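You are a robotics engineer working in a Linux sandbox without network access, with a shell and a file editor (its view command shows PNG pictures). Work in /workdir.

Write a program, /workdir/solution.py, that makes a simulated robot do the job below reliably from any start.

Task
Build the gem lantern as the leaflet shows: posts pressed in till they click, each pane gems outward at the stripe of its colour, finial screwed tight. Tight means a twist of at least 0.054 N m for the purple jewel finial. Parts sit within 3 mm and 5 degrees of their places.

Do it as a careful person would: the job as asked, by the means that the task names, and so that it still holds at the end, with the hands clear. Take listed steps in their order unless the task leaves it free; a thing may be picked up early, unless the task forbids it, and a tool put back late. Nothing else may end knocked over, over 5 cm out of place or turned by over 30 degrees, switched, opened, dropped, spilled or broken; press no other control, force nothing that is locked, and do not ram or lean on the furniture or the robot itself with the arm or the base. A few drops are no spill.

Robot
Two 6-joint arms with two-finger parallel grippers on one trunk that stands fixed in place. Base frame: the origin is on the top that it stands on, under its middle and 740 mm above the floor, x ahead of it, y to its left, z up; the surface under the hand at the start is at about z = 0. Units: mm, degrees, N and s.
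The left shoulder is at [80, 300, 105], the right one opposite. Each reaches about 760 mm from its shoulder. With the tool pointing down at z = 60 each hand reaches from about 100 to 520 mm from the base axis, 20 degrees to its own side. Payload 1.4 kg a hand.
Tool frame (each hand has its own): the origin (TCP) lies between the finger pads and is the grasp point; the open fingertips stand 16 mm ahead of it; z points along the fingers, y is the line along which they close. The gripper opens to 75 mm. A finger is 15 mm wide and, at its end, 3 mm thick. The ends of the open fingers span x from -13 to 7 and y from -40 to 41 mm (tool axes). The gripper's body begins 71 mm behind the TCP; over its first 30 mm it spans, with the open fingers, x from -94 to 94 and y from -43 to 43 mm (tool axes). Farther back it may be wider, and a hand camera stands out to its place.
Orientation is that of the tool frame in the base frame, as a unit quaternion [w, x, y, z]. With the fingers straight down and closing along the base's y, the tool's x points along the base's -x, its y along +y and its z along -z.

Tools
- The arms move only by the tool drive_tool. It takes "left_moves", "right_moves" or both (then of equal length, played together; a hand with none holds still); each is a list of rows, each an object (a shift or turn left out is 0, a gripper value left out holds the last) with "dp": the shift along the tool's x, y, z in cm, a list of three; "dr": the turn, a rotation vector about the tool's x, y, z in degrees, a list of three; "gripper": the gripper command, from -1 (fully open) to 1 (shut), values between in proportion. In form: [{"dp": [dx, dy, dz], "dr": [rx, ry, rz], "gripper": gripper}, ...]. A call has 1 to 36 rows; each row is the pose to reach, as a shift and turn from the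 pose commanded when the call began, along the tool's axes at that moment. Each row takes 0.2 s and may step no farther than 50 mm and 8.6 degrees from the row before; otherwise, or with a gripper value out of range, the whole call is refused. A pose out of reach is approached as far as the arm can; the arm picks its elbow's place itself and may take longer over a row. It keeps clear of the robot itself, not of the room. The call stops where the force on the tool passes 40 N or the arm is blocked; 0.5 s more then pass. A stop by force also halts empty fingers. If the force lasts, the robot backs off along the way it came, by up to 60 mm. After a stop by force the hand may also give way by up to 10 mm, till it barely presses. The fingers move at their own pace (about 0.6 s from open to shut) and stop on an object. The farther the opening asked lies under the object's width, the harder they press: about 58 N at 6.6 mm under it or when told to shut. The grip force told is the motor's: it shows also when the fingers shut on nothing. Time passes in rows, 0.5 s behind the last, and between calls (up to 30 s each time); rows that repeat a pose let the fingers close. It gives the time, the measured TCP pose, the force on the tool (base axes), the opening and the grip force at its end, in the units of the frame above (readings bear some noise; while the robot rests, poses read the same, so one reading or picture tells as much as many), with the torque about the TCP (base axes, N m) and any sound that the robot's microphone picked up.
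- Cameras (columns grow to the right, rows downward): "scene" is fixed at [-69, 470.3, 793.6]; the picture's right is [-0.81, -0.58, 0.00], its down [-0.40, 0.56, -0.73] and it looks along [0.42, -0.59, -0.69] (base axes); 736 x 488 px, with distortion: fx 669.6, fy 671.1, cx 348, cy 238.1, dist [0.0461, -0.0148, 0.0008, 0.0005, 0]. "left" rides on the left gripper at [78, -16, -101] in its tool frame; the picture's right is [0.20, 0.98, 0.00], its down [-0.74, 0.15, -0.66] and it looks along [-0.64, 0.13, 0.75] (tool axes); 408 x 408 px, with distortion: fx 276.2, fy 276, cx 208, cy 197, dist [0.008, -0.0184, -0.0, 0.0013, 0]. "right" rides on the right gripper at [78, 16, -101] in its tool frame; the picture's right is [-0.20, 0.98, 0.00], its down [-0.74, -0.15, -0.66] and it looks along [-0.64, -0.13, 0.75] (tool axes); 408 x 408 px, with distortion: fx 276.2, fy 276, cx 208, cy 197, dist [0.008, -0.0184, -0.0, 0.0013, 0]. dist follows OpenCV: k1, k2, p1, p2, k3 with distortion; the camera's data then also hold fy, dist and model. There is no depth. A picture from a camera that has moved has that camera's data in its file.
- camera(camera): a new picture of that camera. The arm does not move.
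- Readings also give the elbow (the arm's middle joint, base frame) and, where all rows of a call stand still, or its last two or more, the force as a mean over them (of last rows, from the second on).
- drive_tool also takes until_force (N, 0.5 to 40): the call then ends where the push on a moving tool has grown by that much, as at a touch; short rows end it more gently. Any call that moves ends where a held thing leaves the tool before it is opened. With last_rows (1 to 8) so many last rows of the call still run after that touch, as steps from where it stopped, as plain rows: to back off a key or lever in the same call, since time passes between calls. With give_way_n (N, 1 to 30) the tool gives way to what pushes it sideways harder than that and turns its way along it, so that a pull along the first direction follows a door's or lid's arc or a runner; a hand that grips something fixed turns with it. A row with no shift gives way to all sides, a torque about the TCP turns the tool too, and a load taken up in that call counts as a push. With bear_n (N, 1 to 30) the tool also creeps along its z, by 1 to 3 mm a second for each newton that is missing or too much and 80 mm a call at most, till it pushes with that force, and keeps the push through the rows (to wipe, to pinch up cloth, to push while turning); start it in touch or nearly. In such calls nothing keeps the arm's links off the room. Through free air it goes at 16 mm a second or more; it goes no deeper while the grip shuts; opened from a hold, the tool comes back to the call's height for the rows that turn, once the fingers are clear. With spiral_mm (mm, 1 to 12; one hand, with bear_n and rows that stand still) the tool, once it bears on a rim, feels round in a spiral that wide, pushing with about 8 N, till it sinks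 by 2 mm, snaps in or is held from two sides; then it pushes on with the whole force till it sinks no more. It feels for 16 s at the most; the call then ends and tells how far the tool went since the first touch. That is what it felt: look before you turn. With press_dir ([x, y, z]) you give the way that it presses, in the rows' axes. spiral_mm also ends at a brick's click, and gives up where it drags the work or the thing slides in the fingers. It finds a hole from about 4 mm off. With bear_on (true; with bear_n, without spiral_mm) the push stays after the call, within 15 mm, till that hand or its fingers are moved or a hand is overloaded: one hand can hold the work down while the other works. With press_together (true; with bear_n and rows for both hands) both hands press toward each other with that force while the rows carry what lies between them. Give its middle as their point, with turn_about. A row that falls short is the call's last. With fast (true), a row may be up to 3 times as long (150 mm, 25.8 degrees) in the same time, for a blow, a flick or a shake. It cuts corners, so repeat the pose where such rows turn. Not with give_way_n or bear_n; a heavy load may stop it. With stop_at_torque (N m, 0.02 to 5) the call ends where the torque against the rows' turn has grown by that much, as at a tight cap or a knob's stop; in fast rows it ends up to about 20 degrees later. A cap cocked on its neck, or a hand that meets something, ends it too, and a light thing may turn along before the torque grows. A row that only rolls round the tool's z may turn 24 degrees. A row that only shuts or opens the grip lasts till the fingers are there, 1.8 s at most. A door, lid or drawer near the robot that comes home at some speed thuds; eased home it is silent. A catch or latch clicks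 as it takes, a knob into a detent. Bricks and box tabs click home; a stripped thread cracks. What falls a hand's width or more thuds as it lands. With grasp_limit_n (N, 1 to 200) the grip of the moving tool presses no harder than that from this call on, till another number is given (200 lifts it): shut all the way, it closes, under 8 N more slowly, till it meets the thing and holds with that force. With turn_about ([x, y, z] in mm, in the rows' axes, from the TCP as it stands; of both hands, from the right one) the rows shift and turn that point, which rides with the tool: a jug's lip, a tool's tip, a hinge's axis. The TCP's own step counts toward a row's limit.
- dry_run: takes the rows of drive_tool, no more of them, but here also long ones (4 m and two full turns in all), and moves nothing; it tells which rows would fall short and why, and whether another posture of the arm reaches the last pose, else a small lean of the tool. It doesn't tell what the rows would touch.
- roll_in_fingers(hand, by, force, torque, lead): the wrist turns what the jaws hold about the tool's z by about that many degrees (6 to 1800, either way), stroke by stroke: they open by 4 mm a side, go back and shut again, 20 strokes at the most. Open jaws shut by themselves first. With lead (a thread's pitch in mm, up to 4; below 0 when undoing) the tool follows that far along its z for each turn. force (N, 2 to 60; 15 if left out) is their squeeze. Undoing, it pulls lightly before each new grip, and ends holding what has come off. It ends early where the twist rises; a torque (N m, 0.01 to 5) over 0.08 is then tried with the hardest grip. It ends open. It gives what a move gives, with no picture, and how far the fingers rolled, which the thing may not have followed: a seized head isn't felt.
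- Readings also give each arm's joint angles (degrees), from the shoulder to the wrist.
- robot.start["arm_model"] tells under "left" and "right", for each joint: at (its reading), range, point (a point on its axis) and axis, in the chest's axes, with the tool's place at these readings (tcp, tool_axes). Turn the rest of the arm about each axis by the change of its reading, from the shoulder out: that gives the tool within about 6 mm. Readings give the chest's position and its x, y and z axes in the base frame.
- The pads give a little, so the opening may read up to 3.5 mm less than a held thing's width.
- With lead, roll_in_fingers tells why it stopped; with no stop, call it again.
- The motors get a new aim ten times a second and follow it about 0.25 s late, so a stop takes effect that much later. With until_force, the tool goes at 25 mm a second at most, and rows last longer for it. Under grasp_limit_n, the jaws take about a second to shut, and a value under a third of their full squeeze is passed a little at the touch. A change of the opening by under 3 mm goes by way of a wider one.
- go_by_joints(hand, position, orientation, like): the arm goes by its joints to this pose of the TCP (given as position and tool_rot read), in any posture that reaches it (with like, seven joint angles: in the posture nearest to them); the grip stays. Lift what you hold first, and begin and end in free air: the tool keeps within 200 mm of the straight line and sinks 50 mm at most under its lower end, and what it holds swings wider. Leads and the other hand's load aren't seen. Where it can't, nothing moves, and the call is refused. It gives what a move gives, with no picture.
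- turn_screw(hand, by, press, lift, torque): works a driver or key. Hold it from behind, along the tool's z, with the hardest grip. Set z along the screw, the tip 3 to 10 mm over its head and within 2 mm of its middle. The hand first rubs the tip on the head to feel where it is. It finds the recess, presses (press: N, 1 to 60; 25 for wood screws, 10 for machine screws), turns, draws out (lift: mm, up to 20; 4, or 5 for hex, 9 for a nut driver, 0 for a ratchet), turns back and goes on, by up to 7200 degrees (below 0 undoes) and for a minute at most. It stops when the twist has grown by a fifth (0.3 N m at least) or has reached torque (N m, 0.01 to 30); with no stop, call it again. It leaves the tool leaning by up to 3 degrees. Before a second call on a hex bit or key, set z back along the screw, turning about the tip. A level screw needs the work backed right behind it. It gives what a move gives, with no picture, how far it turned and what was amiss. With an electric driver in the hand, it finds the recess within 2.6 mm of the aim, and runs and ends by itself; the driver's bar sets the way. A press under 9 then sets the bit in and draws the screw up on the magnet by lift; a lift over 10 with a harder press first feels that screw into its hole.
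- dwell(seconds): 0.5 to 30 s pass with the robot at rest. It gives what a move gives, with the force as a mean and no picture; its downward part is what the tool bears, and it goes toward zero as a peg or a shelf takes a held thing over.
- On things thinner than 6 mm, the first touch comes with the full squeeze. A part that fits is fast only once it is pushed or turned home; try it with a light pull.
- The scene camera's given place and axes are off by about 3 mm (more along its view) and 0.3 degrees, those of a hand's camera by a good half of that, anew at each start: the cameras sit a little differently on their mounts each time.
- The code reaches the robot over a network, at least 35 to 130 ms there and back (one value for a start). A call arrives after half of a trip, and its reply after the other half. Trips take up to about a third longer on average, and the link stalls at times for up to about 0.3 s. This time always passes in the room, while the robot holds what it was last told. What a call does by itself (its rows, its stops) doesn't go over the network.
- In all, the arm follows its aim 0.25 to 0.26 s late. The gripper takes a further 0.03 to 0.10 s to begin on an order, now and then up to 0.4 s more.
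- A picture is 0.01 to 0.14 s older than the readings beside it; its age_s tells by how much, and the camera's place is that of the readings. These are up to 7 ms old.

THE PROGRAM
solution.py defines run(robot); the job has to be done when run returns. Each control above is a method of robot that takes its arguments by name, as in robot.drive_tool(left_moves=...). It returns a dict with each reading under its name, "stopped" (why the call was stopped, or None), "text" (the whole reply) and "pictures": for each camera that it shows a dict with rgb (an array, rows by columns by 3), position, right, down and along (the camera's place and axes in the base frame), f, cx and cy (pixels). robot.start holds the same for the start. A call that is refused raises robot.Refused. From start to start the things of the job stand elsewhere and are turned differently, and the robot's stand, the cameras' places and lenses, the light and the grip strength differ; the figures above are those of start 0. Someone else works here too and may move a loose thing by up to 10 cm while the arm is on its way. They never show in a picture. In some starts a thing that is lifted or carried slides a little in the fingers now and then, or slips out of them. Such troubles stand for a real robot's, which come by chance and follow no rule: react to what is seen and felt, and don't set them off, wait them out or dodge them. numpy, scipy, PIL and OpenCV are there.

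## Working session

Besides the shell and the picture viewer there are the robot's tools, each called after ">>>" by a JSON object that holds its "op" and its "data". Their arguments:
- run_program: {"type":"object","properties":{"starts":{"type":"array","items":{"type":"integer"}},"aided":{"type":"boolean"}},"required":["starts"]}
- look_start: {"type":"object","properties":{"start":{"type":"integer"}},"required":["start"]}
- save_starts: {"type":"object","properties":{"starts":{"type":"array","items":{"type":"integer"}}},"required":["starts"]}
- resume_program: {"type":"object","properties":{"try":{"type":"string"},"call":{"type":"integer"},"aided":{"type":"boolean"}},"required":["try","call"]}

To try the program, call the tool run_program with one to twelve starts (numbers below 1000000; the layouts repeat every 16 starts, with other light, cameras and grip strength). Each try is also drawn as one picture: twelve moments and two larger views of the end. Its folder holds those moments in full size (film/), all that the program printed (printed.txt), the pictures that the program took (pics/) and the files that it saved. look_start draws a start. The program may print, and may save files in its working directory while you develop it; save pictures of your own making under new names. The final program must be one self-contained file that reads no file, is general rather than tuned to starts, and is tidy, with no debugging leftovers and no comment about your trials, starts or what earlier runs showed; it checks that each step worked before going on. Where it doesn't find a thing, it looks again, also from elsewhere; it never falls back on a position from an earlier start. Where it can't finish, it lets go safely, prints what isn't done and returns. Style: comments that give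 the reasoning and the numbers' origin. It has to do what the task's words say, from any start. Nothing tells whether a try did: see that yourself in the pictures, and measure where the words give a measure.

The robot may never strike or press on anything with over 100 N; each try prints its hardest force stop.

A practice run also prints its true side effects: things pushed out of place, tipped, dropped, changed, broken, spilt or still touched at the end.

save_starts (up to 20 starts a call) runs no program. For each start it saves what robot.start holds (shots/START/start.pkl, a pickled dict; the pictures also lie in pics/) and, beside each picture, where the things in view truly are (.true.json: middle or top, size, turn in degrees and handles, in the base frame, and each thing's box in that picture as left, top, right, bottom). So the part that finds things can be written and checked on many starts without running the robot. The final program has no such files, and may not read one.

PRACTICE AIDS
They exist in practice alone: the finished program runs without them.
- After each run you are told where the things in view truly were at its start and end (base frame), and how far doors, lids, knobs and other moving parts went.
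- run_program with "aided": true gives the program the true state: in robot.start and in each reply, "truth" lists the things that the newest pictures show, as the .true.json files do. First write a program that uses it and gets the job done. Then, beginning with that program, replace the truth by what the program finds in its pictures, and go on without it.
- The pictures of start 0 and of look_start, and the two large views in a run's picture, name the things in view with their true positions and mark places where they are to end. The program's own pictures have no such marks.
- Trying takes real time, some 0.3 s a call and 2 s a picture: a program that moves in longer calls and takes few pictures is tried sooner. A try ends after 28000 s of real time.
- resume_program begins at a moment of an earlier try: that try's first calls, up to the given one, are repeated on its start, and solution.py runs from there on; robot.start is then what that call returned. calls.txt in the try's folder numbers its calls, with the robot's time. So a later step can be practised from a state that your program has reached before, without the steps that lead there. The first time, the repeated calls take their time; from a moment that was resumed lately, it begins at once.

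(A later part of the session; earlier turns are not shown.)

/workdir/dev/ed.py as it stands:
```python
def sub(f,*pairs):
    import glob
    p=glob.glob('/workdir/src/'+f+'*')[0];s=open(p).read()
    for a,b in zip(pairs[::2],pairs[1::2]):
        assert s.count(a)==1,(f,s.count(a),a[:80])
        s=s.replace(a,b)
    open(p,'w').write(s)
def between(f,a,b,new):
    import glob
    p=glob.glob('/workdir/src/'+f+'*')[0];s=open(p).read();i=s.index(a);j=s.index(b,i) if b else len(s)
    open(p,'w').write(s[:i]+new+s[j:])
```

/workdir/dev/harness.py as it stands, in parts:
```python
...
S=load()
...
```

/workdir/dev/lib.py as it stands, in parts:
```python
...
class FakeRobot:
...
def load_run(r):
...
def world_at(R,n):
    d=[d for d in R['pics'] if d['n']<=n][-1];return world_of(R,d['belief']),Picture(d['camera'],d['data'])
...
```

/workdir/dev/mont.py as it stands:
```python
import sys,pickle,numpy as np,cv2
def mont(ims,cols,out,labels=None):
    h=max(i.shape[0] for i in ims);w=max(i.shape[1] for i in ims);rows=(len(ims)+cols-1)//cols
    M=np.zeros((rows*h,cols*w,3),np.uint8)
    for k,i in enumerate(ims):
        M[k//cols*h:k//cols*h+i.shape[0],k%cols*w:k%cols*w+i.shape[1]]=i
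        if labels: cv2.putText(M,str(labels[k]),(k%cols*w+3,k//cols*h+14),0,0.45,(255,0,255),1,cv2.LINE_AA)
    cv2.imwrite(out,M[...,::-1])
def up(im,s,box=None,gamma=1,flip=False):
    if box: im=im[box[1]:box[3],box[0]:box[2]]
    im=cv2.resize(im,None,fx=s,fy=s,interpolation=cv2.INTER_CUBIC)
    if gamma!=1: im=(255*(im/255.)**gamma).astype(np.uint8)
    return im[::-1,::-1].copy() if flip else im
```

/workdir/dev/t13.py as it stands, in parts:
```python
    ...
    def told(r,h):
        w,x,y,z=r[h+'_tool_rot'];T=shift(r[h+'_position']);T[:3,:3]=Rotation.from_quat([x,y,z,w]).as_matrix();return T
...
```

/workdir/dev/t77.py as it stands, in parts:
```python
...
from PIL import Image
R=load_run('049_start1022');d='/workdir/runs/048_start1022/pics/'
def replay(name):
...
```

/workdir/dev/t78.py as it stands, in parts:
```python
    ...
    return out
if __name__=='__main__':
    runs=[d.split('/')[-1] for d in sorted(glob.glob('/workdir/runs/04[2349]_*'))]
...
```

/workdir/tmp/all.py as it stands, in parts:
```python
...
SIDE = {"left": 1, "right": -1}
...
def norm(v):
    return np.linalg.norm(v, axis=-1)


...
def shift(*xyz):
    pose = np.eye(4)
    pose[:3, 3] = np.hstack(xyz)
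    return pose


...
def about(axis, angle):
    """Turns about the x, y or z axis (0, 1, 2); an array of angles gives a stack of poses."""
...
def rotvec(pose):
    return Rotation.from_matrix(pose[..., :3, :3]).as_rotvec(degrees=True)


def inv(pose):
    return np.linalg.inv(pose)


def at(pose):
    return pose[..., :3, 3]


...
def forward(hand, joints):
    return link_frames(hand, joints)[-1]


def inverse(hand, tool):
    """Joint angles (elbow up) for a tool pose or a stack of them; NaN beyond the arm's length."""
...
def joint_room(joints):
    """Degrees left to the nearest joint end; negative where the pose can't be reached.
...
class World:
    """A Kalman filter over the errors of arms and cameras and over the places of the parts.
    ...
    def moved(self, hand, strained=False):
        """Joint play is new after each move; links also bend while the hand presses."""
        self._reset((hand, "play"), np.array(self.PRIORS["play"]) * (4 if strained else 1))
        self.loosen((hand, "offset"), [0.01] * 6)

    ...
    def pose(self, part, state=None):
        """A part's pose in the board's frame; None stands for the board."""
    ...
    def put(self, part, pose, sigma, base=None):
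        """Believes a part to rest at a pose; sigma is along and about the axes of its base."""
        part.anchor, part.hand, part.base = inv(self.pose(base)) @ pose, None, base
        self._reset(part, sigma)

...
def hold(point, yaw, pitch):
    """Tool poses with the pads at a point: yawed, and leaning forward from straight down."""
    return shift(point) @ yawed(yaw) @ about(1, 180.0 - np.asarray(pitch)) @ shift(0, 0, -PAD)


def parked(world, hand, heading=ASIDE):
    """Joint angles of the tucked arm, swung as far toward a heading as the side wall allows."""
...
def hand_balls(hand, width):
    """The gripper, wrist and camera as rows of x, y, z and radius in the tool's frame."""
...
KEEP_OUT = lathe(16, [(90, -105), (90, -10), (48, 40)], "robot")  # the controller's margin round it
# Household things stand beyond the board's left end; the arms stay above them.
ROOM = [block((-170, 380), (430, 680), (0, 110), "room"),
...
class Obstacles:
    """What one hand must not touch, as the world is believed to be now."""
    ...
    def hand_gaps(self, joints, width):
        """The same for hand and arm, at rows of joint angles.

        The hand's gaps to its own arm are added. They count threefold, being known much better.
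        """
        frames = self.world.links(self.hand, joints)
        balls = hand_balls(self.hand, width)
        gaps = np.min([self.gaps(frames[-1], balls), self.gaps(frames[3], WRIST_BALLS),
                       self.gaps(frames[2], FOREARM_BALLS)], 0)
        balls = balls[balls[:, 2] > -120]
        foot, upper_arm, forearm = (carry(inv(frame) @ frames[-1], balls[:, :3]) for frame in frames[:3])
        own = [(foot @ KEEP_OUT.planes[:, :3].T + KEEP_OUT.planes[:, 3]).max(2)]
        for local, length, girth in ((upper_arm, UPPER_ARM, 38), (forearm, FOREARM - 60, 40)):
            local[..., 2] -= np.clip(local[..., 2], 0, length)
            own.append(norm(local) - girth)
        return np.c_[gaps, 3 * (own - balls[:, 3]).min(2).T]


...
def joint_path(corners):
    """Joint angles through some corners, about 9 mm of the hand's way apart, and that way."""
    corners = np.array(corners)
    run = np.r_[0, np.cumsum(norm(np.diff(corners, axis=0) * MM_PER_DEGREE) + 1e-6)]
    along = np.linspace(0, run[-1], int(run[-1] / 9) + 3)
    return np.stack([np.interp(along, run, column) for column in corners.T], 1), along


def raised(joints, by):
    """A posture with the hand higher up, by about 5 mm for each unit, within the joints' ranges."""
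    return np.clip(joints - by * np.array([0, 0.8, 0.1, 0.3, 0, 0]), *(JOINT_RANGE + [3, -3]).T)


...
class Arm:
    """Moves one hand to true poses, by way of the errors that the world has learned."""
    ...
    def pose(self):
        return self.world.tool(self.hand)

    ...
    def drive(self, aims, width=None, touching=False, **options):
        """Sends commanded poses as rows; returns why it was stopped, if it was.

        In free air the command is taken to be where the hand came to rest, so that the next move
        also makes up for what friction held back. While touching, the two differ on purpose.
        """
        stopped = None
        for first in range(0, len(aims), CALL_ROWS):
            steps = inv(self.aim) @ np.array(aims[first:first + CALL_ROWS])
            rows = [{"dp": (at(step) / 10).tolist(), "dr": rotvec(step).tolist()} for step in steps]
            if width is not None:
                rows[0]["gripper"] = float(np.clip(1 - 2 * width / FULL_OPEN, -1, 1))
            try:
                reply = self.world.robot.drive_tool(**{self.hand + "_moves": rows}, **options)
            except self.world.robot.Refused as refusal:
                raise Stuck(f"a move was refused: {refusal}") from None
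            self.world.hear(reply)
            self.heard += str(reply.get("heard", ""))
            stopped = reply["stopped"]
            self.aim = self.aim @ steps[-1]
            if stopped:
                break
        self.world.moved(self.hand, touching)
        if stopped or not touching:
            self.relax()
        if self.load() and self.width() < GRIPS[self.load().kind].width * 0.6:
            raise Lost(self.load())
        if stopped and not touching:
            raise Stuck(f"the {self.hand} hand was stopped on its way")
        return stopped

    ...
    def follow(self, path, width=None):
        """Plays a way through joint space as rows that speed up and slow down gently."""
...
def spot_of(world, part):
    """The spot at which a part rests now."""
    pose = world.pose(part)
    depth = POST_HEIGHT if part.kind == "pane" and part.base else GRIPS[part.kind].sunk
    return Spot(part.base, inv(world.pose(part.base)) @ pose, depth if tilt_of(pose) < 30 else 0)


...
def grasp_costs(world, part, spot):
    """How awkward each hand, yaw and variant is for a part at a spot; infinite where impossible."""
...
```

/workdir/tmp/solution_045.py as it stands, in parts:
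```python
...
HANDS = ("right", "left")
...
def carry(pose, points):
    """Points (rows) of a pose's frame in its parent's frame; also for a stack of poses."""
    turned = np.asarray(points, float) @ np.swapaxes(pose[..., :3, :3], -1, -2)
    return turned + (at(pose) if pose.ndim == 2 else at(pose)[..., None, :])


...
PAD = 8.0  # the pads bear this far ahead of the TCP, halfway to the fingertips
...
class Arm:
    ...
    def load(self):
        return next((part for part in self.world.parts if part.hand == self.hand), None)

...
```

View /workdir/tmp/b.png

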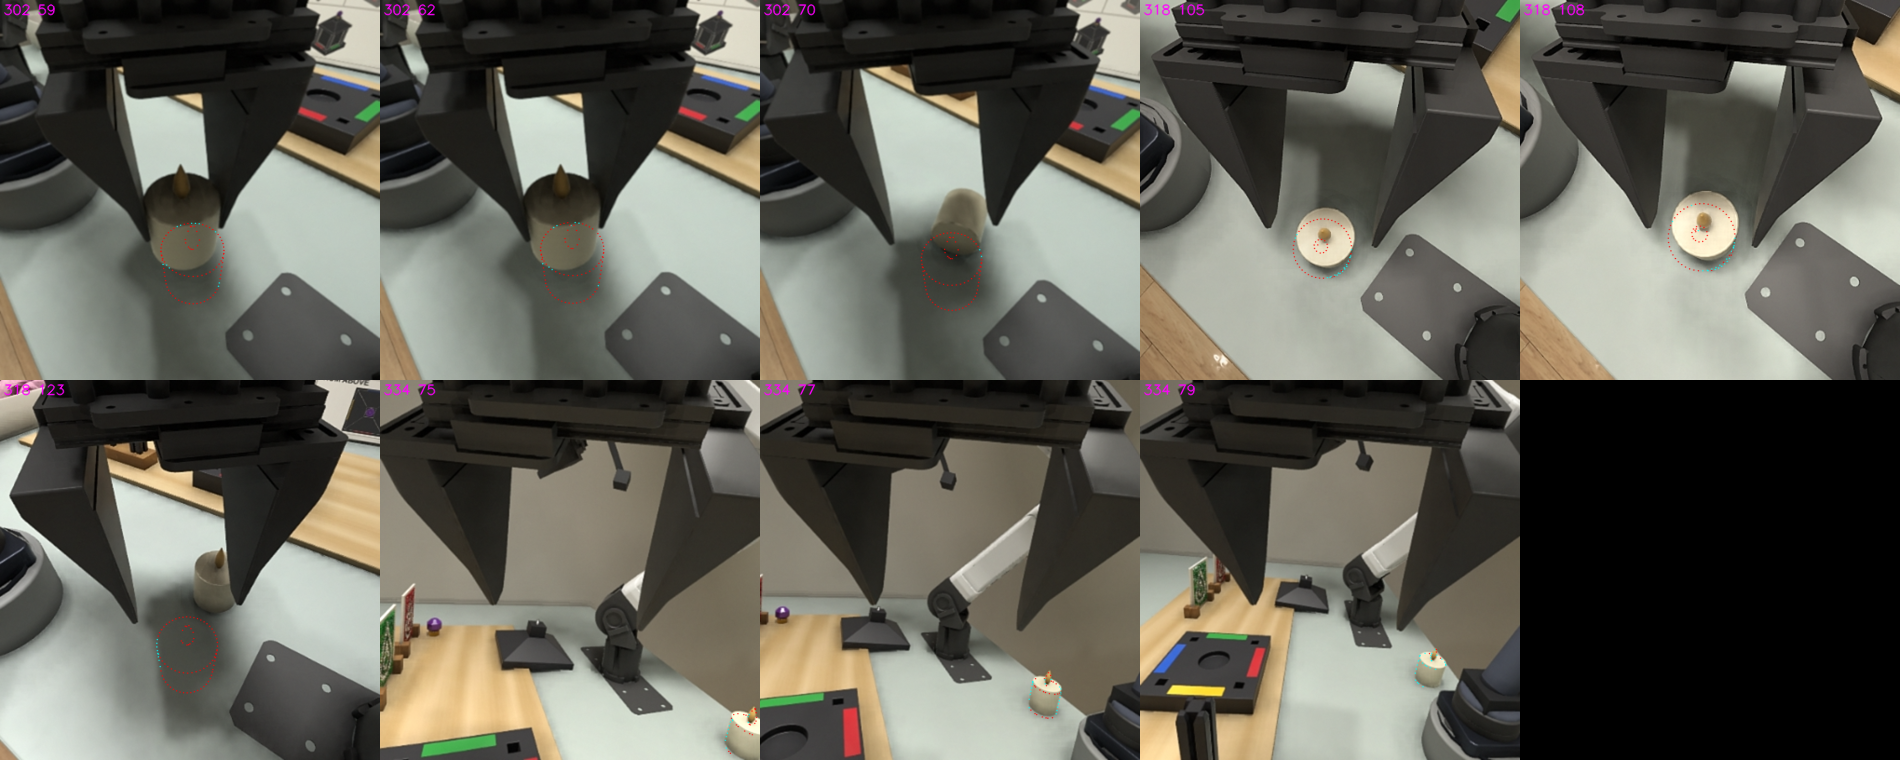

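```bash
cd /workdir && grep -h "out of reach" runs/050_start302/out.txt runs/050_start318/out.txt | sed 's/.*out of reach/out of reach/' | sort | uniq -c | sort -rn | head -4 | cut -c1-330; grep -c "out of reach" runs/04[2349]_*/out.txt | grep -v ":0"; cat > solution.py <<'E'
import sys; sys.path.insert(0,'/workdir/dev')
from harness import *
def run(robot):
    w=S.World(robot);arms={h:S.Arm(w,h) for h in S.HANDS};rng=np.random.default_rng(0);out=[]
    for h,a in arms.items(): q=w.joints[h];a.follow(S.joint_path([q,S.raised(q,20),S.TUCKED])[0],54)
    for h,n,width in(('right',700,54),('left',400,54),('right',200,30)):
        a=arms[h];q=S.inverse(h,S.hold(np.array([170,-90,170.]),60 if h=='right' else -70,0));a.follow(S.joint_path([S.TUCKED,q])[0],width);k=0
        while k<n:
            p=np.array([rng.uniform(-20,170),rng.uniform(-230,-40) if rng.random()<.8 else rng.uniform(-330,60),rng.choice([23,23,50])])
            to=p-S.ARM_FOOT*[1,S.SIDE[h],1];T=S.hold(p,np.degrees(np.arctan2(to[1],to[0]))+rng.uniform(-115,115),rng.uniform(-45,60));j=S.inverse(h,T)
            U=S.shift(0,0,100)@T
            if min(S.joint_room(j),S.joint_room(S.inverse(h,U)))<3: continue
            st=S.inv(a.aim)@np.array([U,T]);k+=1
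            try: r=robot.dry_run(**{h+'_moves':[{'dp':(S.at(s)/10).tolist(),'dr':S.rotvec(s).tolist()} for s in st]})
            except robot.Refused as e: r={'text':'REFUSED '+str(e)}
            out.append((h,width,T,j,{k:v for k,v in r.items() if k!='pictures'}))
        a.follow(S.joint_path([q,S.TUCKED])[0],54)
    pickle.dump(out,open('dry.pkl','wb'))
    for o in out[:6]: print(o[4])
E
```

```text
      4 out of reach, approached as far as the arm can: row 1 (row 1: the arm would meet the robot's body; short by 9.0 mm and 3.0 degrees)
      4 out of reach, approached as far as the arm can: row 1 (row 1: the arm would meet the robot's body; short by 6.0 mm and 0.0 degrees)
      3 out of reach, approached as far as the arm can: row 1 (row 1: the arm would meet the robot's body; short by 5.0 mm and 0.0 degrees)
      2 out of reach, approached as far as the arm can: row 1 (row 1: the arm would meet the robot's body; short by 7.0 mm and 0.0 degrees)
```

>>> {"op": "run_program", "data": {"starts": [302], "aided": true}}

```text
start 302: the program crashed; ended at 111 s after 704 calls; force stops 0; side effects: none; picture: runs/051_start302/film.png
truly, at the start (base frame, mm): battery candle middle [89.0, -108.0, 29.0], turned 103.0 degrees; blue gem pane middle [403.0, 205.0, 58.0], turned -90.0 degrees; yellow gem pane middle [403.0, 85.0, 58.0], turned -90.0 degrees; green gem pane middle [403.0, -295.0, 58.0], turned -90.0 degrees; red gem pane middle [403.0, -415.0, 58.0], turned -90.0 degrees; black lantern roof middle [196.0, -378.0, 38.0], turned 91.0 degrees; grooved corner post middle [260.0, 210.0, 70.0], turned -90.0 degrees; grooved corner post middle [260.0, 160.0, 70.0], turned -90.0 degrees; grooved corner post middle [260.0,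 110.0, 70.0], turned -90.0 degrees; grooved corner post middle [260.0, 60.0, 70.0], turned -90.0 degrees; purple jewel finial middle [369.0, -458.0, 25.0], turned 124.0 degrees; white washing basket middle [415.0, 440.0, 30.0], turned -90.0 degrees; pink t-shirt middle [314.0, 435.0, 36.0], its own corners (two of the hem, then the upper outer ends) [[307.0, 499.0, 5.0], [294.0, 467.0, 6.0], [333.0, 357.0, 5.0], [282.0, 513.0, 6.0]], the middle of its top edge [346.0, 494.0, 37.0], 20% lying open; yellow t-shirt middle [558.0, 435.0, 36.0], its own corners (two of the hem, then the upper outer ends) [[551.0, 499.0, 5.0], [538.0, 467.0, 6.0], [577.0, 357.0, 5.0], [526.0, 513.0, 6.0]], the middle of its top edge [590.0, 494.0, 37.0], 20% lying open; black lantern plinth middle [310.0, -105.0, 21.0], turned -90.0 degrees; lantern project board middle [345.0, -105.0, 16.0], turned -90.0 degrees
truly, at the end (base frame, mm): battery candle middle [89.0, -108.0, 29.0], turned 103.0 degrees; blue gem pane middle [403.0, 205.0, 58.0], turned -90.0 degrees; yellow gem pane middle [403.0, 85.0, 58.0], turned -90.0 degrees; green gem pane middle [403.0, -295.0, 58.0], turned -90.0 degrees; red gem pane middle [403.0, -415.0, 58.0], turned -90.0 degrees; black lantern roof middle [196.0, -378.0, 38.0], turned 91.0 degrees; grooved corner post middle [260.0, 210.0, 70.0], turned -90.0 degrees; grooved corner post middle [260.0, 160.0, 70.0], turned -90.0 degrees; grooved corner post middle [260.0, 110.0, 70.0], turned -90.0 degrees; grooved corner post middle [260.0, 60.0, 70.0], turned -90.0 degrees; purple jewel finial middle [369.0, -458.0, 25.0], turned 124.0 degrees; pink t-shirt middle [314.0, 435.0, 36.0], its own corners (two of the hem, then the upper outer ends) [[307.0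, 499.0, 5.0], [294.0, 467.0, 6.0], [333.0, 357.0, 5.0], [282.0, 513.0, 6.0]], the middle of its top edge [346.0, 494.0, 37.0], 20% lying open; black lantern plinth middle [310.0, -105.0, 21.0], turned -90.0 degrees; white washing basket middle [415.0, 440.0, 30.0], turned -90.0 degrees; lantern project board middle [345.0, -105.0, 16.0], turned -90.0 degrees; yellow t-shirt middle [558.0, 435.0, 36.0], its own corners (two of the hem, then the upper outer ends) [[551.0, 499.0, 5.0], [538.0, 467.0, 6.0], [577.0, 357.0, 5.0], [526.0, 513.0, 6.0]], the middle of its top edge [590.0, 494.0, 37.0], 20% lying open
Traceback (most recent call last):
  File "solution.py", line 7, in run
    a=arms[h];q=S.inverse(h,S.hold(np.array([170,-90,170.]),60 if h=='right' else -70,0));a.follow(S.joint_path([S.TUCKED,q])[0],width);k=0
                                                                                                   ~~~~~~~~~~~~^^^^^^^^^^^^^^
  File "/workdir/runs/051_start302/all.py", line 965, in joint_path
    along = np.linspace(0, run[-1], int(run[-1] / 9) + 3)
                                    ~~~^^^^^^^^^^^^^
ValueError: cannot convert float NaN to integer
```

```bash
cd /workdir && sed -i "s/np.array(\[170,-90,170.\]),60 if h=='right' else -70,0/np.array([170,-90,150.] if h=='right' else [170,20,140.]),60 if h=='right' else -70,10/; s/('right',700,54),('left',400,54),('right',200,30)/('right',1500,54),('left',700,54),('right',400,30)/" solution.py
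```

```text
(no output)
```

>>> {"op": "run_program", "data": {"starts": [302], "aided": true}}

```text
start 302: the program ran to its end; ended at 389 s after 2608 calls; force stops 0; side effects: none; picture: runs/052_start302/film.png
truly, at the start (base frame, mm): battery candle middle [89.0, -108.0, 29.0], turned 103.0 degrees; blue gem pane middle [403.0, 205.0, 58.0], turned -90.0 degrees; yellow gem pane middle [403.0, 85.0, 58.0], turned -90.0 degrees; green gem pane middle [403.0, -295.0, 58.0], turned -90.0 degrees; red gem pane middle [403.0, -415.0, 58.0], turned -90.0 degrees; black lantern roof middle [196.0, -378.0, 38.0], turned 91.0 degrees; grooved corner post middle [260.0, 210.0, 70.0], turned -90.0 degrees; grooved corner post middle [260.0, 160.0, 70.0], turned -90.0 degrees; grooved corner post middle [260.0, 110.0, 70.0], turned -90.0 degrees; grooved corner post middle [260.0, 60.0, 70.0], turned -90.0 degrees; purple jewel finial middle [369.0, -458.0, 25.0], turned 124.0 degrees; white washing basket middle [415.0, 440.0, 30.0], turned -90.0 degrees; pink t-shirt middle [314.0, 435.0, 36.0], its own corners (two of the hem, then the upper outer ends) [[307.0, 499.0, 5.0], [294.0, 467.0, 6.0], [333.0, 357.0, 5.0], [282.0, 513.0, 6.0]], the middle of its top edge [346.0, 494.0, 37.0], 20% lying open; yellow t-shirt middle [558.0, 435.0, 36.0], its own corners (two of the hem, then the upper outer ends) [[551.0, 499.0, 5.0], [538.0, 467.0, 6.0], [577.0, 357.0, 5.0], [526.0, 513.0, 6.0]], the middle of its top edge [590.0, 494.0, 37.0], 20% lying open; black lantern plinth middle [310.0, -105.0, 21.0], turned -90.0 degrees; lantern project board middle [345.0, -105.0, 16.0], turned -90.0 degrees
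truly, at the end (base frame, mm): battery candle middle [89.0, -108.0, 29.0], turned 103.0 degrees; blue gem pane middle [403.0, 205.0, 58.0], turned -90.0 degrees; yellow gem pane middle [403.0, 85.0, 58.0], turned -90.0 degrees; green gem pane middle [403.0, -295.0, 58.0], turned -90.0 degrees; red gem pane middle [403.0, -415.0, 58.0], turned -90.0 degrees; black lantern roof middle [196.0, -378.0, 38.0], turned 91.0 degrees; grooved corner post middle [260.0, 210.0, 70.0], turned -90.0 degrees; grooved corner post middle [260.0, 160.0, 70.0], turned -90.0 degrees; grooved corner post middle [260.0, 110.0, 70.0], turned -90.0 degrees; grooved corner post middle [260.0, 60.0, 70.0], turned -90.0 degrees; purple jewel finial middle [369.0, -458.0, 25.0], turned 124.0 degrees; pink t-shirt middle [314.0, 435.0, 36.0], its own corners (two of the hem, then the upper outer ends) [[307.0, 499.0, 5.0], [294.0, 467.0, 6.0], [333.0, 357.0, 5.0], [282.0, 513.0, 6.0]], the middle of its top edge [346.0, 494.0, 37.0], 20% lying open; black lantern plinth middle [310.0, -105.0, 21.0], turned -90.0 degrees; white washing basket middle [415.0, 440.0, 30.0], turned -90.0 degrees; lantern project board middle [345.0, -105.0, 16.0], turned -90.0 degrees; yellow t-shirt middle [558.0, 435.0, 36.0], its own corners (two of the hem, then the upper outer ends) [[551.0, 499.0, 5.0], [538.0, 467.0, 6.0], [577.0, 357.0, 5.0], [526.0, 513.0, 6.0]], the middle of its top edge [590.0, 494.0, 37.0], 20% lying open
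03.0, 205.0, 58.0], 'size': [79.0, 4.0, 98.0], 'yaw': -90.0, 'tilt': 2, 'foot_top_z': [9.0, 107.0]}, {'name': 'yellow gem pane', 'centre': [403.0, 85.0, 58.0], 'size': [79.0, 4.0, 98.0], 'yaw': -90.0, 'tilt': 2, 'foot_top_z': [9.0, 107.0]}, {'name': 'green gem pane', 'centre': [403.0, -295.0, 58.0], 'size': [79.0, 4.0, 98.0], 'yaw': -90.0, 'tilt': 2, 'foot_top_z': [9.0, 107.0]}, {'name': 'red gem pane', 'centre': [403.0, -415.0, 58.0], 'size': [79.0, 4.0, 98.0], 'yaw': -90.0, 'tilt': 2, 'foot_top_z': [9.0, 107.0]}, {'name': 'black lantern roof', 'centre': [196.0, -378.0, 38.0], 'size': [120.0, 120.0, 62.0], 'yaw': 91.0, 'tilt': 7, 'foot_top_z': [0.0, 76.0]}, {'name': 'grooved corner post', 'centre': [260.0, 210.0, 70.0], 'size': [18.0, 18.0, 112.0], 'yaw': -90.0, 'tilt': 0, 'foot_top_z': [14.0, 126.0]}, {'name': 'grooved corner post', 'centre': [260.0, 160.0, 70.0], 'size': [18.0, 18.0, 112.0], 'yaw': -90.0, 'tilt': 0, 'foot_top_z': [14.0, 126.0]}, {'name': 'grooved corner post', 'centre': [260.0, 110.0, 70.0], 'size': [18.0, 18.0, 112.0], 'yaw': -90.0, 'tilt': 0, 'foot_top_z': [14.0, 126.0]}, {'name': 'grooved corner post', 'centre': [260.0, 60.0, 70.0], 'size': [18.0, 18.0, 112.0], 'yaw': -90.0, 'tilt': 0, 'foot_top_z': [14.0, 126.0]}, {'name': 'purple jewel finial', 'centre': [369.0, -458.0, 25.0], 'size': [26.0, 26.0, 32.0], 'yaw': 124.0, 'tilt': 0, 'foot_top_z': [9.0, 41.0]}, {'name': 'black lantern plinth', 'centre': [310.0, -105.0, 21.0], 'size': [132.0, 132.0, 24.0], 'yaw': -90.0, 'tilt': 0, 'foot_top_z': [9.0, 33.0]}, {'name': 'lantern project board', 'centre': [345.0, -105.0, 16.0], 'size': [800.0, 260.0, 31.0], 'yaw': -90.0, 'tilt': 0, 'foot_top_z': [0.0, 31.0]}, {'name': 'pink t-shirt', 'centre': [314.0, 435.0, 36.0], 'corners': [[179.0, 443.0, 6.0], [319.0,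 345.0, 23.0], [410.0, 450.0, 48.0], [294.0, 529.0, 12.0]], 'top_z': 102.0, 'own_corners': [[307.0, 499.0, 5.0], [294.0, 467.0, 6.0], [333.0, 357.0, 5.0], [282.0, 513.0, 6.0]], 'lies_open': 0.2, 'neck': [346.0, 494.0, 37.0]}, {'name': 'white washing basket', 'centre': [415.0, 440.0, 30.0], 'size': [220.0, 500.0, 60.0], 'yaw': -90.0, 'tilt': 0, 'foot_top_z': [0.0, 60.0]}, {'name': 'yellow t-shirt', 'centre': [558.0, 435.0, 36.0], 'corners': [[423.0, 443.0, 6.0], [563.0, 345.0, 23.0], [654.0, 450.0, 48.0], [538.0, 529.0, 12.0]], 'top_z': 102.0, 'own_corners': [[551.0, 499.0, 5.0], [538.0, 467.0, 6.0], [577.0, 357.0, 5.0], [526.0, 513.0, 6.0]], 'lies_open': 0.2, 'neck': [590.0, 494.0, 37.0]}]}
```

```bash
cd /workdir && cp tmp/solution_045.py solution.py; cd dev && cat > t82.py <<'E'
from lib import *
import re,collections
D=pickle.load(open('/workdir/runs/052_start302/dry.pkl','rb'))
print([k for k in D[0][4]])
for t,n in collections.Counter(re.sub(r'-?[\d.]+','#',d[4]['text']) for d in D).most_common(8): print(n,t[:420].replace('\n',' | '))
ims=[]
for h in HANDS:
    im=np.full((440,820,3),255,np.uint8)
    px=lambda p:(int((70-p[1])*2),int((180-p[0])*2))
    cv2.rectangle(im,px([100,-205]),px([30,-400]),(0,0,0));cv2.circle(im,px([0,0]),110,(0,0,0))
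    for d in D:
        p=carry(d[2],[0,0,PAD])
        if d[0]==h and p[2]<30: cv2.circle(im,px(p),3,(220,0,0) if 'short' in d[4]['text'] else (0,160,0),-1)
    ims.append(im)
mont(ims,2,'/workdir/tmp/b.png',HANDS)
E
python3 t82.py
```

```text
['stopped', 'text', 'every row is in reach', 'truth']
1287 every row is in reach
403 right hand would fall short: row # (row #: the arm would meet the robot's body; short by # mm and # degrees; no clear posture reaches the last pose from here; it does with the tool turned by [#, #, #] degrees about the base axes)
206 right hand would fall short: row # (row #: the arm would meet the robot's body; short by # mm and # degrees; no clear posture reaches the last pose from here)
174 right hand would fall short: row #, # (row #: the arm would meet the robot's body; short by # mm and # degrees; no clear posture reaches the last pose from here)
127 right hand would fall short: row #, # (row #: the arm would meet the robot's body; short by # mm and # degrees; no clear posture reaches the last pose from here; it does with the tool turned by [#, #, #] degrees about the base axes)
95 left hand would fall short: row # (row #: the arm would meet the robot's body; short by # mm and # degrees; no clear posture reaches the last pose from here; it does with the tool turned by [#, #, #] degrees about the base axes)
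83 left hand would fall short: row # (row #: the arm would meet the robot's body; short by # mm and # degrees; no clear posture reaches the last pose from here)
80 left hand would fall short: row #, # (row #: the arm would meet the robot's body; short by # mm and # degrees; no clear posture reaches the last pose from here)
```

View /workdir/tmp/b.png

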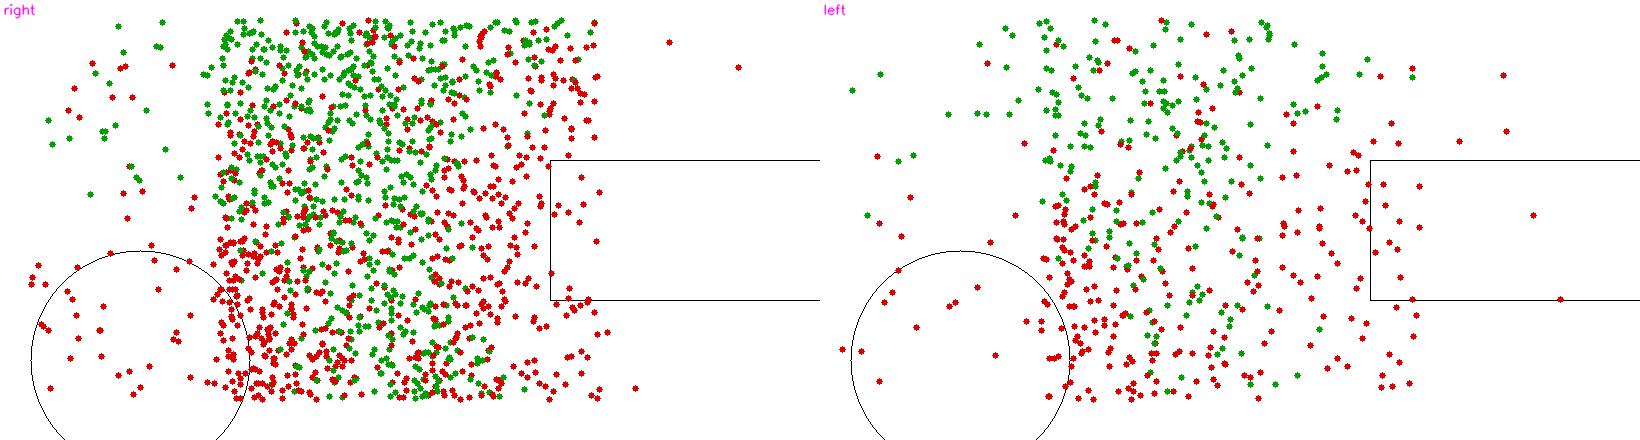

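```bash
cd /workdir/dev && cat > t83.py <<'E'
from lib import *
from scipy.optimize import minimize
import re
D=pickle.load(open('/workdir/runs/052_start302/dry.pkl','rb'))
def lab(t):
    if 'short' not in t: return 0
    return 1 if 'no clear posture' in t else -1
y=np.array([lab(d[4]['text']) for d in D]);D=[d for d,v in zip(D,y) if v>=0];y=y[y>=0];print(len(y),y.mean())
w=World(FakeRobot(pickle.load(open('/workdir/shots/14/start.pkl','rb'))));w.put(w.stand,shift(-900,105,0),[0]*6)
G=np.array([Obstacles(w,h,other_parked=True).hand_gaps(np.array([d[3] for d in D if d[:2]==(h,wd)]),wd) for h,wd in(('right',54),('left',54),('right',30))],dtype=object)
G=np.vstack(G);ok=G.min(1)>1.5
print('planner allows',ok.sum(),'of which refused',y[ok].sum(),'; planner forbids but allowed',((~ok)&(y==0)).sum())
T=np.array([d[2] for d in D]);P=carry(T,[[0,0,PAD]])[:,0];R=np.array([d[0]=='right' for d in D]);W=np.array([d[1] for d in D])
B=np.array([carry(d[2],hand_balls(d[0],54)[:,:3]) for d in D]);rad=hand_balls('right',54)[:,3]
def boxd(p,lo,hi):
    q=np.maximum(lo-p,p-hi);return norm(np.maximum(q,0))+np.minimum(q.max(-1),0)
if __name__=='__main__':
  gp=(boxd(B,np.array([25,-400,0]),np.array([95,-200,20]))-rad).min(1)
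  gf=(np.hypot(np.maximum(norm(B[...,:2])-55,0),np.maximum(B[...,2]-75,0))-rad).min(1)
  gm=(norm(carry(about(1,16.),B.reshape(-1,3)).reshape(B.shape)[...,:2])-22-rad).min(1)
  for n,g,m in(('plate',gp,(gf>45)&(gm>60)),('foot',gf,(gp>60)&(gm>50)),('mast',gm,(gp>60)&(gf>45))):
    print(n,*['%d:%d/%d'%(a,y[s].sum(),s.sum()) for a in range(0,100,6) for s in [ok&m&(g>=a)&(g<a+6)]])
  s=ok&(gp>50)&(gf>40)&(gm>50)&(y==1);print('rest',s.sum())
  for k in np.flatnonzero(s)[:14]: print(D[k][0],P[k].round(),D[k][3].round(),G[k,-3:].round()/3,round(gp[k]),round(gf[k]),round(gm[k]))
  s=(y==0)&(boxd(P*[1,1,0],np.array([25,-400,0]),np.array([95,-200,20]))<52)
  print('nearest allowed')
  for k in np.flatnonzero(s)[:24]: print(D[k][0],D[k][1],P[k].round(),'z',T[k,:3,2],'x',T[k,:3,0],round(gp[k]))
E
python3 t83.py
```

```text
2540 0.4933070866141732
planner allows 998 of which refused 45 ; planner forbids but allowed 334
plate 0:6/7 6:7/12 12:7/15 18:5/23 24:0/29 30:0/27 36:0/16 42:0/33 48:0/28 54:0/31 60:0/28 66:0/34 72:0/27 78:0/24 84:0/25 90:0/24 96:0/17
foot 0:0/2 6:0/14 12:0/25 18:0/34 24:0/28 30:0/29 36:0/42 42:0/35 48:0/42 54:0/41 60:0/23 66:0/25 72:0/25 78:0/20 84:0/14 90:0/14 96:0/8
mast 0:0/0 6:0/0 12:0/0 18:0/1 24:0/0 30:0/1 36:0/1 42:0/1 48:0/2 54:0/4 60:0/6 66:0/9 72:0/8 78:0/17 84:0/11 90:0/20 96:0/32
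rest 0
nearest allowed
right 54 [ 134. -175.   23.] z [-0.24  0.26 -0.93] x [ 0.63 -0.69 -0.35] 15
right 54 [   0. -155.   23.] z [ 0.35  0.43 -0.83] x [-0.53 -0.65 -0.55] 19
right 54 [  -2. -169.   23.] z [ 0.2   0.22 -0.96] x [0.64 0.71 0.3 ] 10
right 54 [ -17. -174.   50.] z [-0.44  0.08 -0.9 ] x [ 0.88 -0.17 -0.45] 49
right 54 [   5. -159.   23.] z [ 0.07  0.17 -0.98] x [-0.35 -0.92 -0.18] 23
right 54 [   1. -155.   23.] z [-0.11 -0.15 -0.98] x [-0.57 -0.8   0.19] 22
right 54 [ -17. -171.   23.] z [-0.26 -0.03 -0.97] x [ 0.96  0.1  -0.26] 31
right 54 [  17. -150.   23.] z [-0.02 -0.07 -1.  ] x [-0.29 -0.96  0.08] 34
right 54 [  56. -153.   23.] z [ 0.02 -0.02 -1.  ] x [ 0.75 -0.66  0.02] 19
right 54 [  36. -163.   23.] z [ 0.01 -0.01 -1.  ] x [ 0.8  -0.6   0.01] 8
right 54 [ 132. -188.   23.] z [ 0.55  0.23 -0.8 ] x [-0.74 -0.3  -0.6 ] 34
right 54 [  56. -166.   23.] z [-0.02 -0.06 -1.  ] x [-0.26 -0.96  0.07] 19
right 54 [  -0. -169.   50.] z [ 0.16  0.38 -0.91] x [-0.35 -0.84 -0.42] 26
right 54 [ 140. -217.   23.] z [-0.07 -0.03 -1.  ] x [-0.93 -0.35  0.08] 28
right 54 [ -18. -180.   23.] z [ 0.01 -0.1  -1.  ] x [ 0.12 -0.99  0.1 ] 21
right 54 [ 116. -183.   50.] z [ 0.11  0.12 -0.99] x [-0.68 -0.72 -0.17] 38
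right 54 [ -16. -175.   23.] z [ 0.12  0.12 -0.99] x [0.68 0.71 0.17] 17
right 54 [ 123. -161.   23.] z [ 0.01 -0.01 -1.  ] x [ 0.44 -0.9   0.02] 19
right 54 [  10. -172.   23.] z [ 0.19  0.02 -0.98] x [0.98 0.09 0.19] 4
right 54 [   6. -153.   23.] z [ 0.27  0.07 -0.96] x [0.93 0.24 0.28] 20
right 54 [  -0. -171.   23.] z [-0.24  0.01 -0.97] x [ 0.97 -0.04 -0.24] 19
right 54 [  68. -161.   23.] z [-0.05 -0.12 -0.99] x [-0.42 -0.9   0.13] 19
right 54 [   9. -155.   23.] z [ 0.01  0.08 -1.  ] x [-0.12 -0.99 -0.08] 34
right 54 [  88. -169.   50.] z [ 0.37  0.28 -0.89] x [-0.71 -0.53 -0.46] 22
```

```bash
cd /workdir/dev && cat > t84.py <<'E'
from t83 import *
gp=(boxd(B,np.array([25,-400,0]),np.array([95,-200,20]))-rad).min(1)
s=ok&(gp<60);Ts,ys,Ws,Bs=T[s],y[s],W[s],B[s];print(s.sum(),ys.sum())
rng=np.random.default_rng(0)
def g1(p):
    lo,hi=np.array([p[0],-400,-50]),np.array([p[1],p[2],p[3]])
    return (boxd(Bs,lo,hi)-rad).min(1)-p[4]
def g2(p):
    lo,hi=np.array([p[0],-400,-50]),np.array([p[1],-200,p[2]]);out=[]
    for c in p[3:].reshape(-1,4):
        for sd in(-1,1):
            loc=np.c_[np.full(len(Ts),c[0]),sd*(c[1]+Ws/2),np.full(len(Ts),c[2])]
            out.append(boxd(np.einsum('nij,nj->ni',Ts[:,:3,:3],loc)+at(Ts),lo,hi)-c[3])
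    return np.min(out,0)
for g,p0 in((g1,[25,95,-200,20,15]),(g2,[25,95,20,-10,5,-10,30])):
    res=[]
    for it in range(8):
        f=lambda p:np.logaddexp(0,(2*ys-1)*g(p)/1.5).sum()+1e-3*((p-p0)**2).sum()
        r=minimize(f,p0+rng.normal(0,8,len(p0)),method='Powell');res.append((r.fun,r.x))
    for fun,p in sorted(res,key=lambda r:r[0])[:2]: print(round(fun,1),p.round(),'missed',((g(p)>0)&(ys==1)).sum(),'false',((g(p)<0)&(ys==0)).sum())
for k in sorted(np.flatnonzero(ok&(gp<24)&(P[:,0]>20)&(P[:,0]<100)),key=lambda k:gp[k]): print(y[k],D[k][0][0],D[k][1],P[k].round(),'z',T[k,:2,2],'x',T[k,:2,0],round(gp[k]),re.findall(r'short by ([\d.]+)',D[k][4]['text']))
E
python3 t84.py | head -64
```

```text
2540 0.4933070866141732
planner allows 998 of which refused 45 ; planner forbids but allowed 334
434 43
25.5 [  58.   72. -202.   34.   21.] missed 5 false 4
25.6 [  59.   69. -206.   33.   25.] missed 7 false 4
230.8 [ 50.  81.  11. -11. -15. -57.  85.] missed 16 false 14
231.0 [ 49.  77.  -9.  -8. -15. -51.  98.] missed 18 false 15
1 r 30 [  66. -176.   23.] z [-0.08 -0.05] x [-0.83 -0.55] -4 ['46.0']
1 r 30 [  83. -179.   23.] z [ 0.08 -0.09] x [ 0.69 -0.71] -4 ['46.0']
1 r 30 [  83. -173.   23.] z [0.02 0.01] x [-0.95 -0.31] -3 ['45.0']
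1 l 54 [  22. -182.   23.] z [-0.39 -0.7 ] x [0.29 0.53] -2 ['49.0']
1 l 54 [  75. -169.   23.] z [-0.72 -0.33] x [0.56 0.26] 1 ['48.0']
1 r 54 [  35. -169.   23.] z [-0.12 -0.09] x [-0.78 -0.61] 2 ['47.0']
1 l 54 [  94. -194.   23.] z [-0.05 -0.73] x [0.05 0.68] 3 ['48.0']
1 r 54 [  57. -174.   23.] z [-0. -0.] x [-0.56 -0.83] 3 ['46.0']
1 r 30 [  37. -166.   23.] z [-0.19 -0.01] x [-0.98 -0.04] 3 ['35.0']
1 r 54 [  72. -137.   23.] z [0.6  0.18] x [0.75 0.22] 7 ['49.0']
1 l 54 [  46. -161.   23.] z [-0.66 -0.21] x [-0.69 -0.22] 7 ['47.0']
1 r 54 [  21. -179.   23.] z [-0.   -0.02] x [-0.22 -0.98] 8 ['45.0']
1 r 54 [  51. -146.   23.] z [-0.53  0.15] x [-0.8   0.23] 8 ['37.0']
1 r 54 [  27. -148.   23.] z [-0.56  0.09] x [-0.81  0.13] 8 ['37.0']
0 r 54 [  36. -163.   23.] z [ 0.01 -0.01] x [ 0.8 -0.6] 8 []
1 r 54 [  86. -162.   23.] z [ 0.06 -0.05] x [ 0.75 -0.65] 10 ['45.0']
0 r 30 [  98. -158.   23.] z [0.04 0.  ] x [-1.   -0.06] 11 []
1 r 54 [  57. -161.   23.] z [-0.04 -0.04] x [-0.76 -0.65] 11 ['45.0']
0 r 30 [  31. -157.   23.] z [0.35 0.15] x [-0.85 -0.35] 12 []
1 r 54 [  99. -157.   23.] z [ 0.39 -0.02] x [-0.92  0.05] 12 ['19.0']
0 r 54 [  51. -156.   23.] z [ 0.06 -0.03] x [ 0.86 -0.51] 14 []
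1 r 54 [  67. -154.   23.] z [-0.01  0.  ] x [-0.99  0.14] 14 ['31.0']
0 r 54 [  21. -154.   23.] z [-0.2   0.03] x [ 0.97 -0.17] 15 []
0 r 54 [  28. -145.   23.] z [0.48 0.24] x [0.75 0.38] 15 []
0 r 54 [  98. -159.   23.] z [-0.04 -0.02] x [-0.88 -0.48] 16 []
0 r 30 [  27. -153.   23.] z [-0.35  0.  ] x [ 0.94 -0.01] 16 []
1 r 54 [  91. -152.   23.] z [0.26 0.07] x [-0.93 -0.26] 16 ['5.0']
1 r 54 [  41. -150.   23.] z [0.06 0.01] x [0.97 0.22] 17 ['5.0']
1 r 54 [  82. -148.   23.] z [ 0.08 -0.03] x [-0.92  0.38] 18 ['6.0']
0 r 54 [  77. -138.   23.] z [0.48 0.08] x [0.86 0.14] 18 []
0 r 54 [  56. -166.   23.] z [-0.02 -0.06] x [-0.26 -0.96] 19 []
1 r 54 [  69. -146.   23.] z [-0.19  0.05] x [-0.94  0.27] 19 ['9.0']
0 r 30 [  91. -135.   23.] z [-0.4   0.27] x [-0.72  0.49] 19 []
0 r 54 [  56. -153.   23.] z [ 0.02 -0.02] x [ 0.75 -0.66] 19 []
0 r 54 [  68. -161.   23.] z [-0.05 -0.12] x [-0.42 -0.9 ] 19 []
1 l 54 [  39. -190.   50.] z [-0.38 -0.62] x [0.36 0.59] 19 ['22.0']
0 r 30 [  70. -144.   23.] z [-0.32  0.07] x [-0.92  0.2 ] 19 []
1 r 54 [  74. -149.   23.] z [-0.  0.] x [ 0.93 -0.37] 20 ['6.0']
0 r 30 [  93. -145.   23.] z [-0.16  0.06] x [-0.93  0.34] 20 []
0 r 30 [  65. -154.   23.] z [-0.03 -0.04] x [-0.65 -0.76] 20 []
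0 l 54 [  27. -154.   23.] z [-0.36 -0.54] x [0.42 0.64] 21 []
0 r 30 [  95. -148.   23.] z [ 0.02 -0.01] x [ 0.93 -0.38] 21 []
0 r 54 [  90. -146.   23.] z [-0.06  0.01] x [-0.97  0.24] 21 []
1 l 54 [  38. -165.   50.] z [-0.71 -0.46] x [0.45 0.29] 22 ['20.0']
0 r 54 [  41. -146.   23.] z [-0.06 -0.01] x [0.99 0.14] 22 []
0 r 54 [ 43. -61.  23.] z [-0.46  0.53] x [ 0.46 -0.53] 23 []
0 r 30 [  38. -151.   23.] z [0.14 0.16] x [-0.66 -0.72] 23 []
```

```bash
cd /workdir && grep -c "out of reach" runs/03[4-9]_*/out.txt runs/04*/out.txt runs/050*/out.txt | grep -v ":0"; cd dev; cat > e72.py <<'E'
from ed import *
sub('50','''# Household things stand''','''# By dry_run, the controller also keeps the hands 27 mm from this box in each arm's mounting plate.
PLATE_BOX, PLATE_MARGIN = ([58, 205, 0], [70, 395, 33]), 27.0
# Household things stand''','''        The hand's gaps to its own arm are added. They count threefold, being known much better.
''','''        The hand's gaps to the robot itself are added. They count threefold, being known much better.
''','''        own = [(foot @ KEEP_OUT.planes[:, :3].T + KEEP_OUT.planes[:, 3]).max(2)]
''','''        as_read = carry(forward(self.hand, joints), balls[:, :3])
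        as_read[..., 1] = np.abs(as_read[..., 1])
        own = [(foot @ KEEP_OUT.planes[:, :3].T + KEEP_OUT.planes[:, 3]).max(2),
               norm(as_read - np.clip(as_read, *PLATE_BOX)) - PLATE_MARGIN]
''')
sub('60','''        stopped = None
        for first''','''        stopped, short = None, False
        for first''','''            if stopped:
                break
        self.world.moved(self.hand, touching)
        if stopped or not touching:
''','''            # Close to the robot's body, the controller may end a move early without calling it a stop.
            short = "out of reach" in reply["text"] and norm(at(self.aim - self.world.told[self.hand])) > 10
            if stopped or short:
                break
        self.world.moved(self.hand, touching)
        if stopped or short or not touching:
''','''        if stopped and not touching:
''','''        if short or (stopped and not touching):
''')
E
python3 e72.py; python3 -c "import t83"; cat > t85.py <<'E'
from lib import *
for r in('050_start318','049_start1022'):
    R=load_run(r);w,_=world_at(R,47)
    for h in HANDS: w.joints[h]=parked(w,h)
    print(r,'y=-60..-220')
    for x in range(130,-21,-15):
        row=''
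        for y in range(-60,-221,-10):
            w.put(w.candle,w.pose(w.stand)@shift(x,y,0),[1]*6);c=grasp_costs(w,w.candle,spot_of(w,w.candle)).min()
            row+='.' if c<1.5 else '+' if c<9 else '#'
        print('%4d'%x,row)
    w.put(w.candle,shift(-269,-56,0),[1]*6);print(grasp_costs(w,w.candle,spot_of(w,w.candle)).min())
E
python3 t85.py
```

```text
runs/050_start302/out.txt:7
runs/050_start318/out.txt:15
2540 0.4933070866141732
planner allows 949 of which refused 2 ; planner forbids but allowed 340
050_start318 y=-60..-220
 130 .................
 115 ...............+#
 100 ..............###
  85 .............####
  70 ............#####
  55 ..........#######
  40 #.........#######
  25 ##.........######
  10 ##+..........####
  -5 ##............###
 -20 #................
inf
049_start1022 y=-60..-220
 130 .................
 115 ...............+#
 100 ...............##
  85 .............####
  70 ............#####
  55 ..........#######
  40 #.........#######
  25 ##..........#####
  10 ##+..........####
  -5 ##.............##
 -20 #................
inf
```

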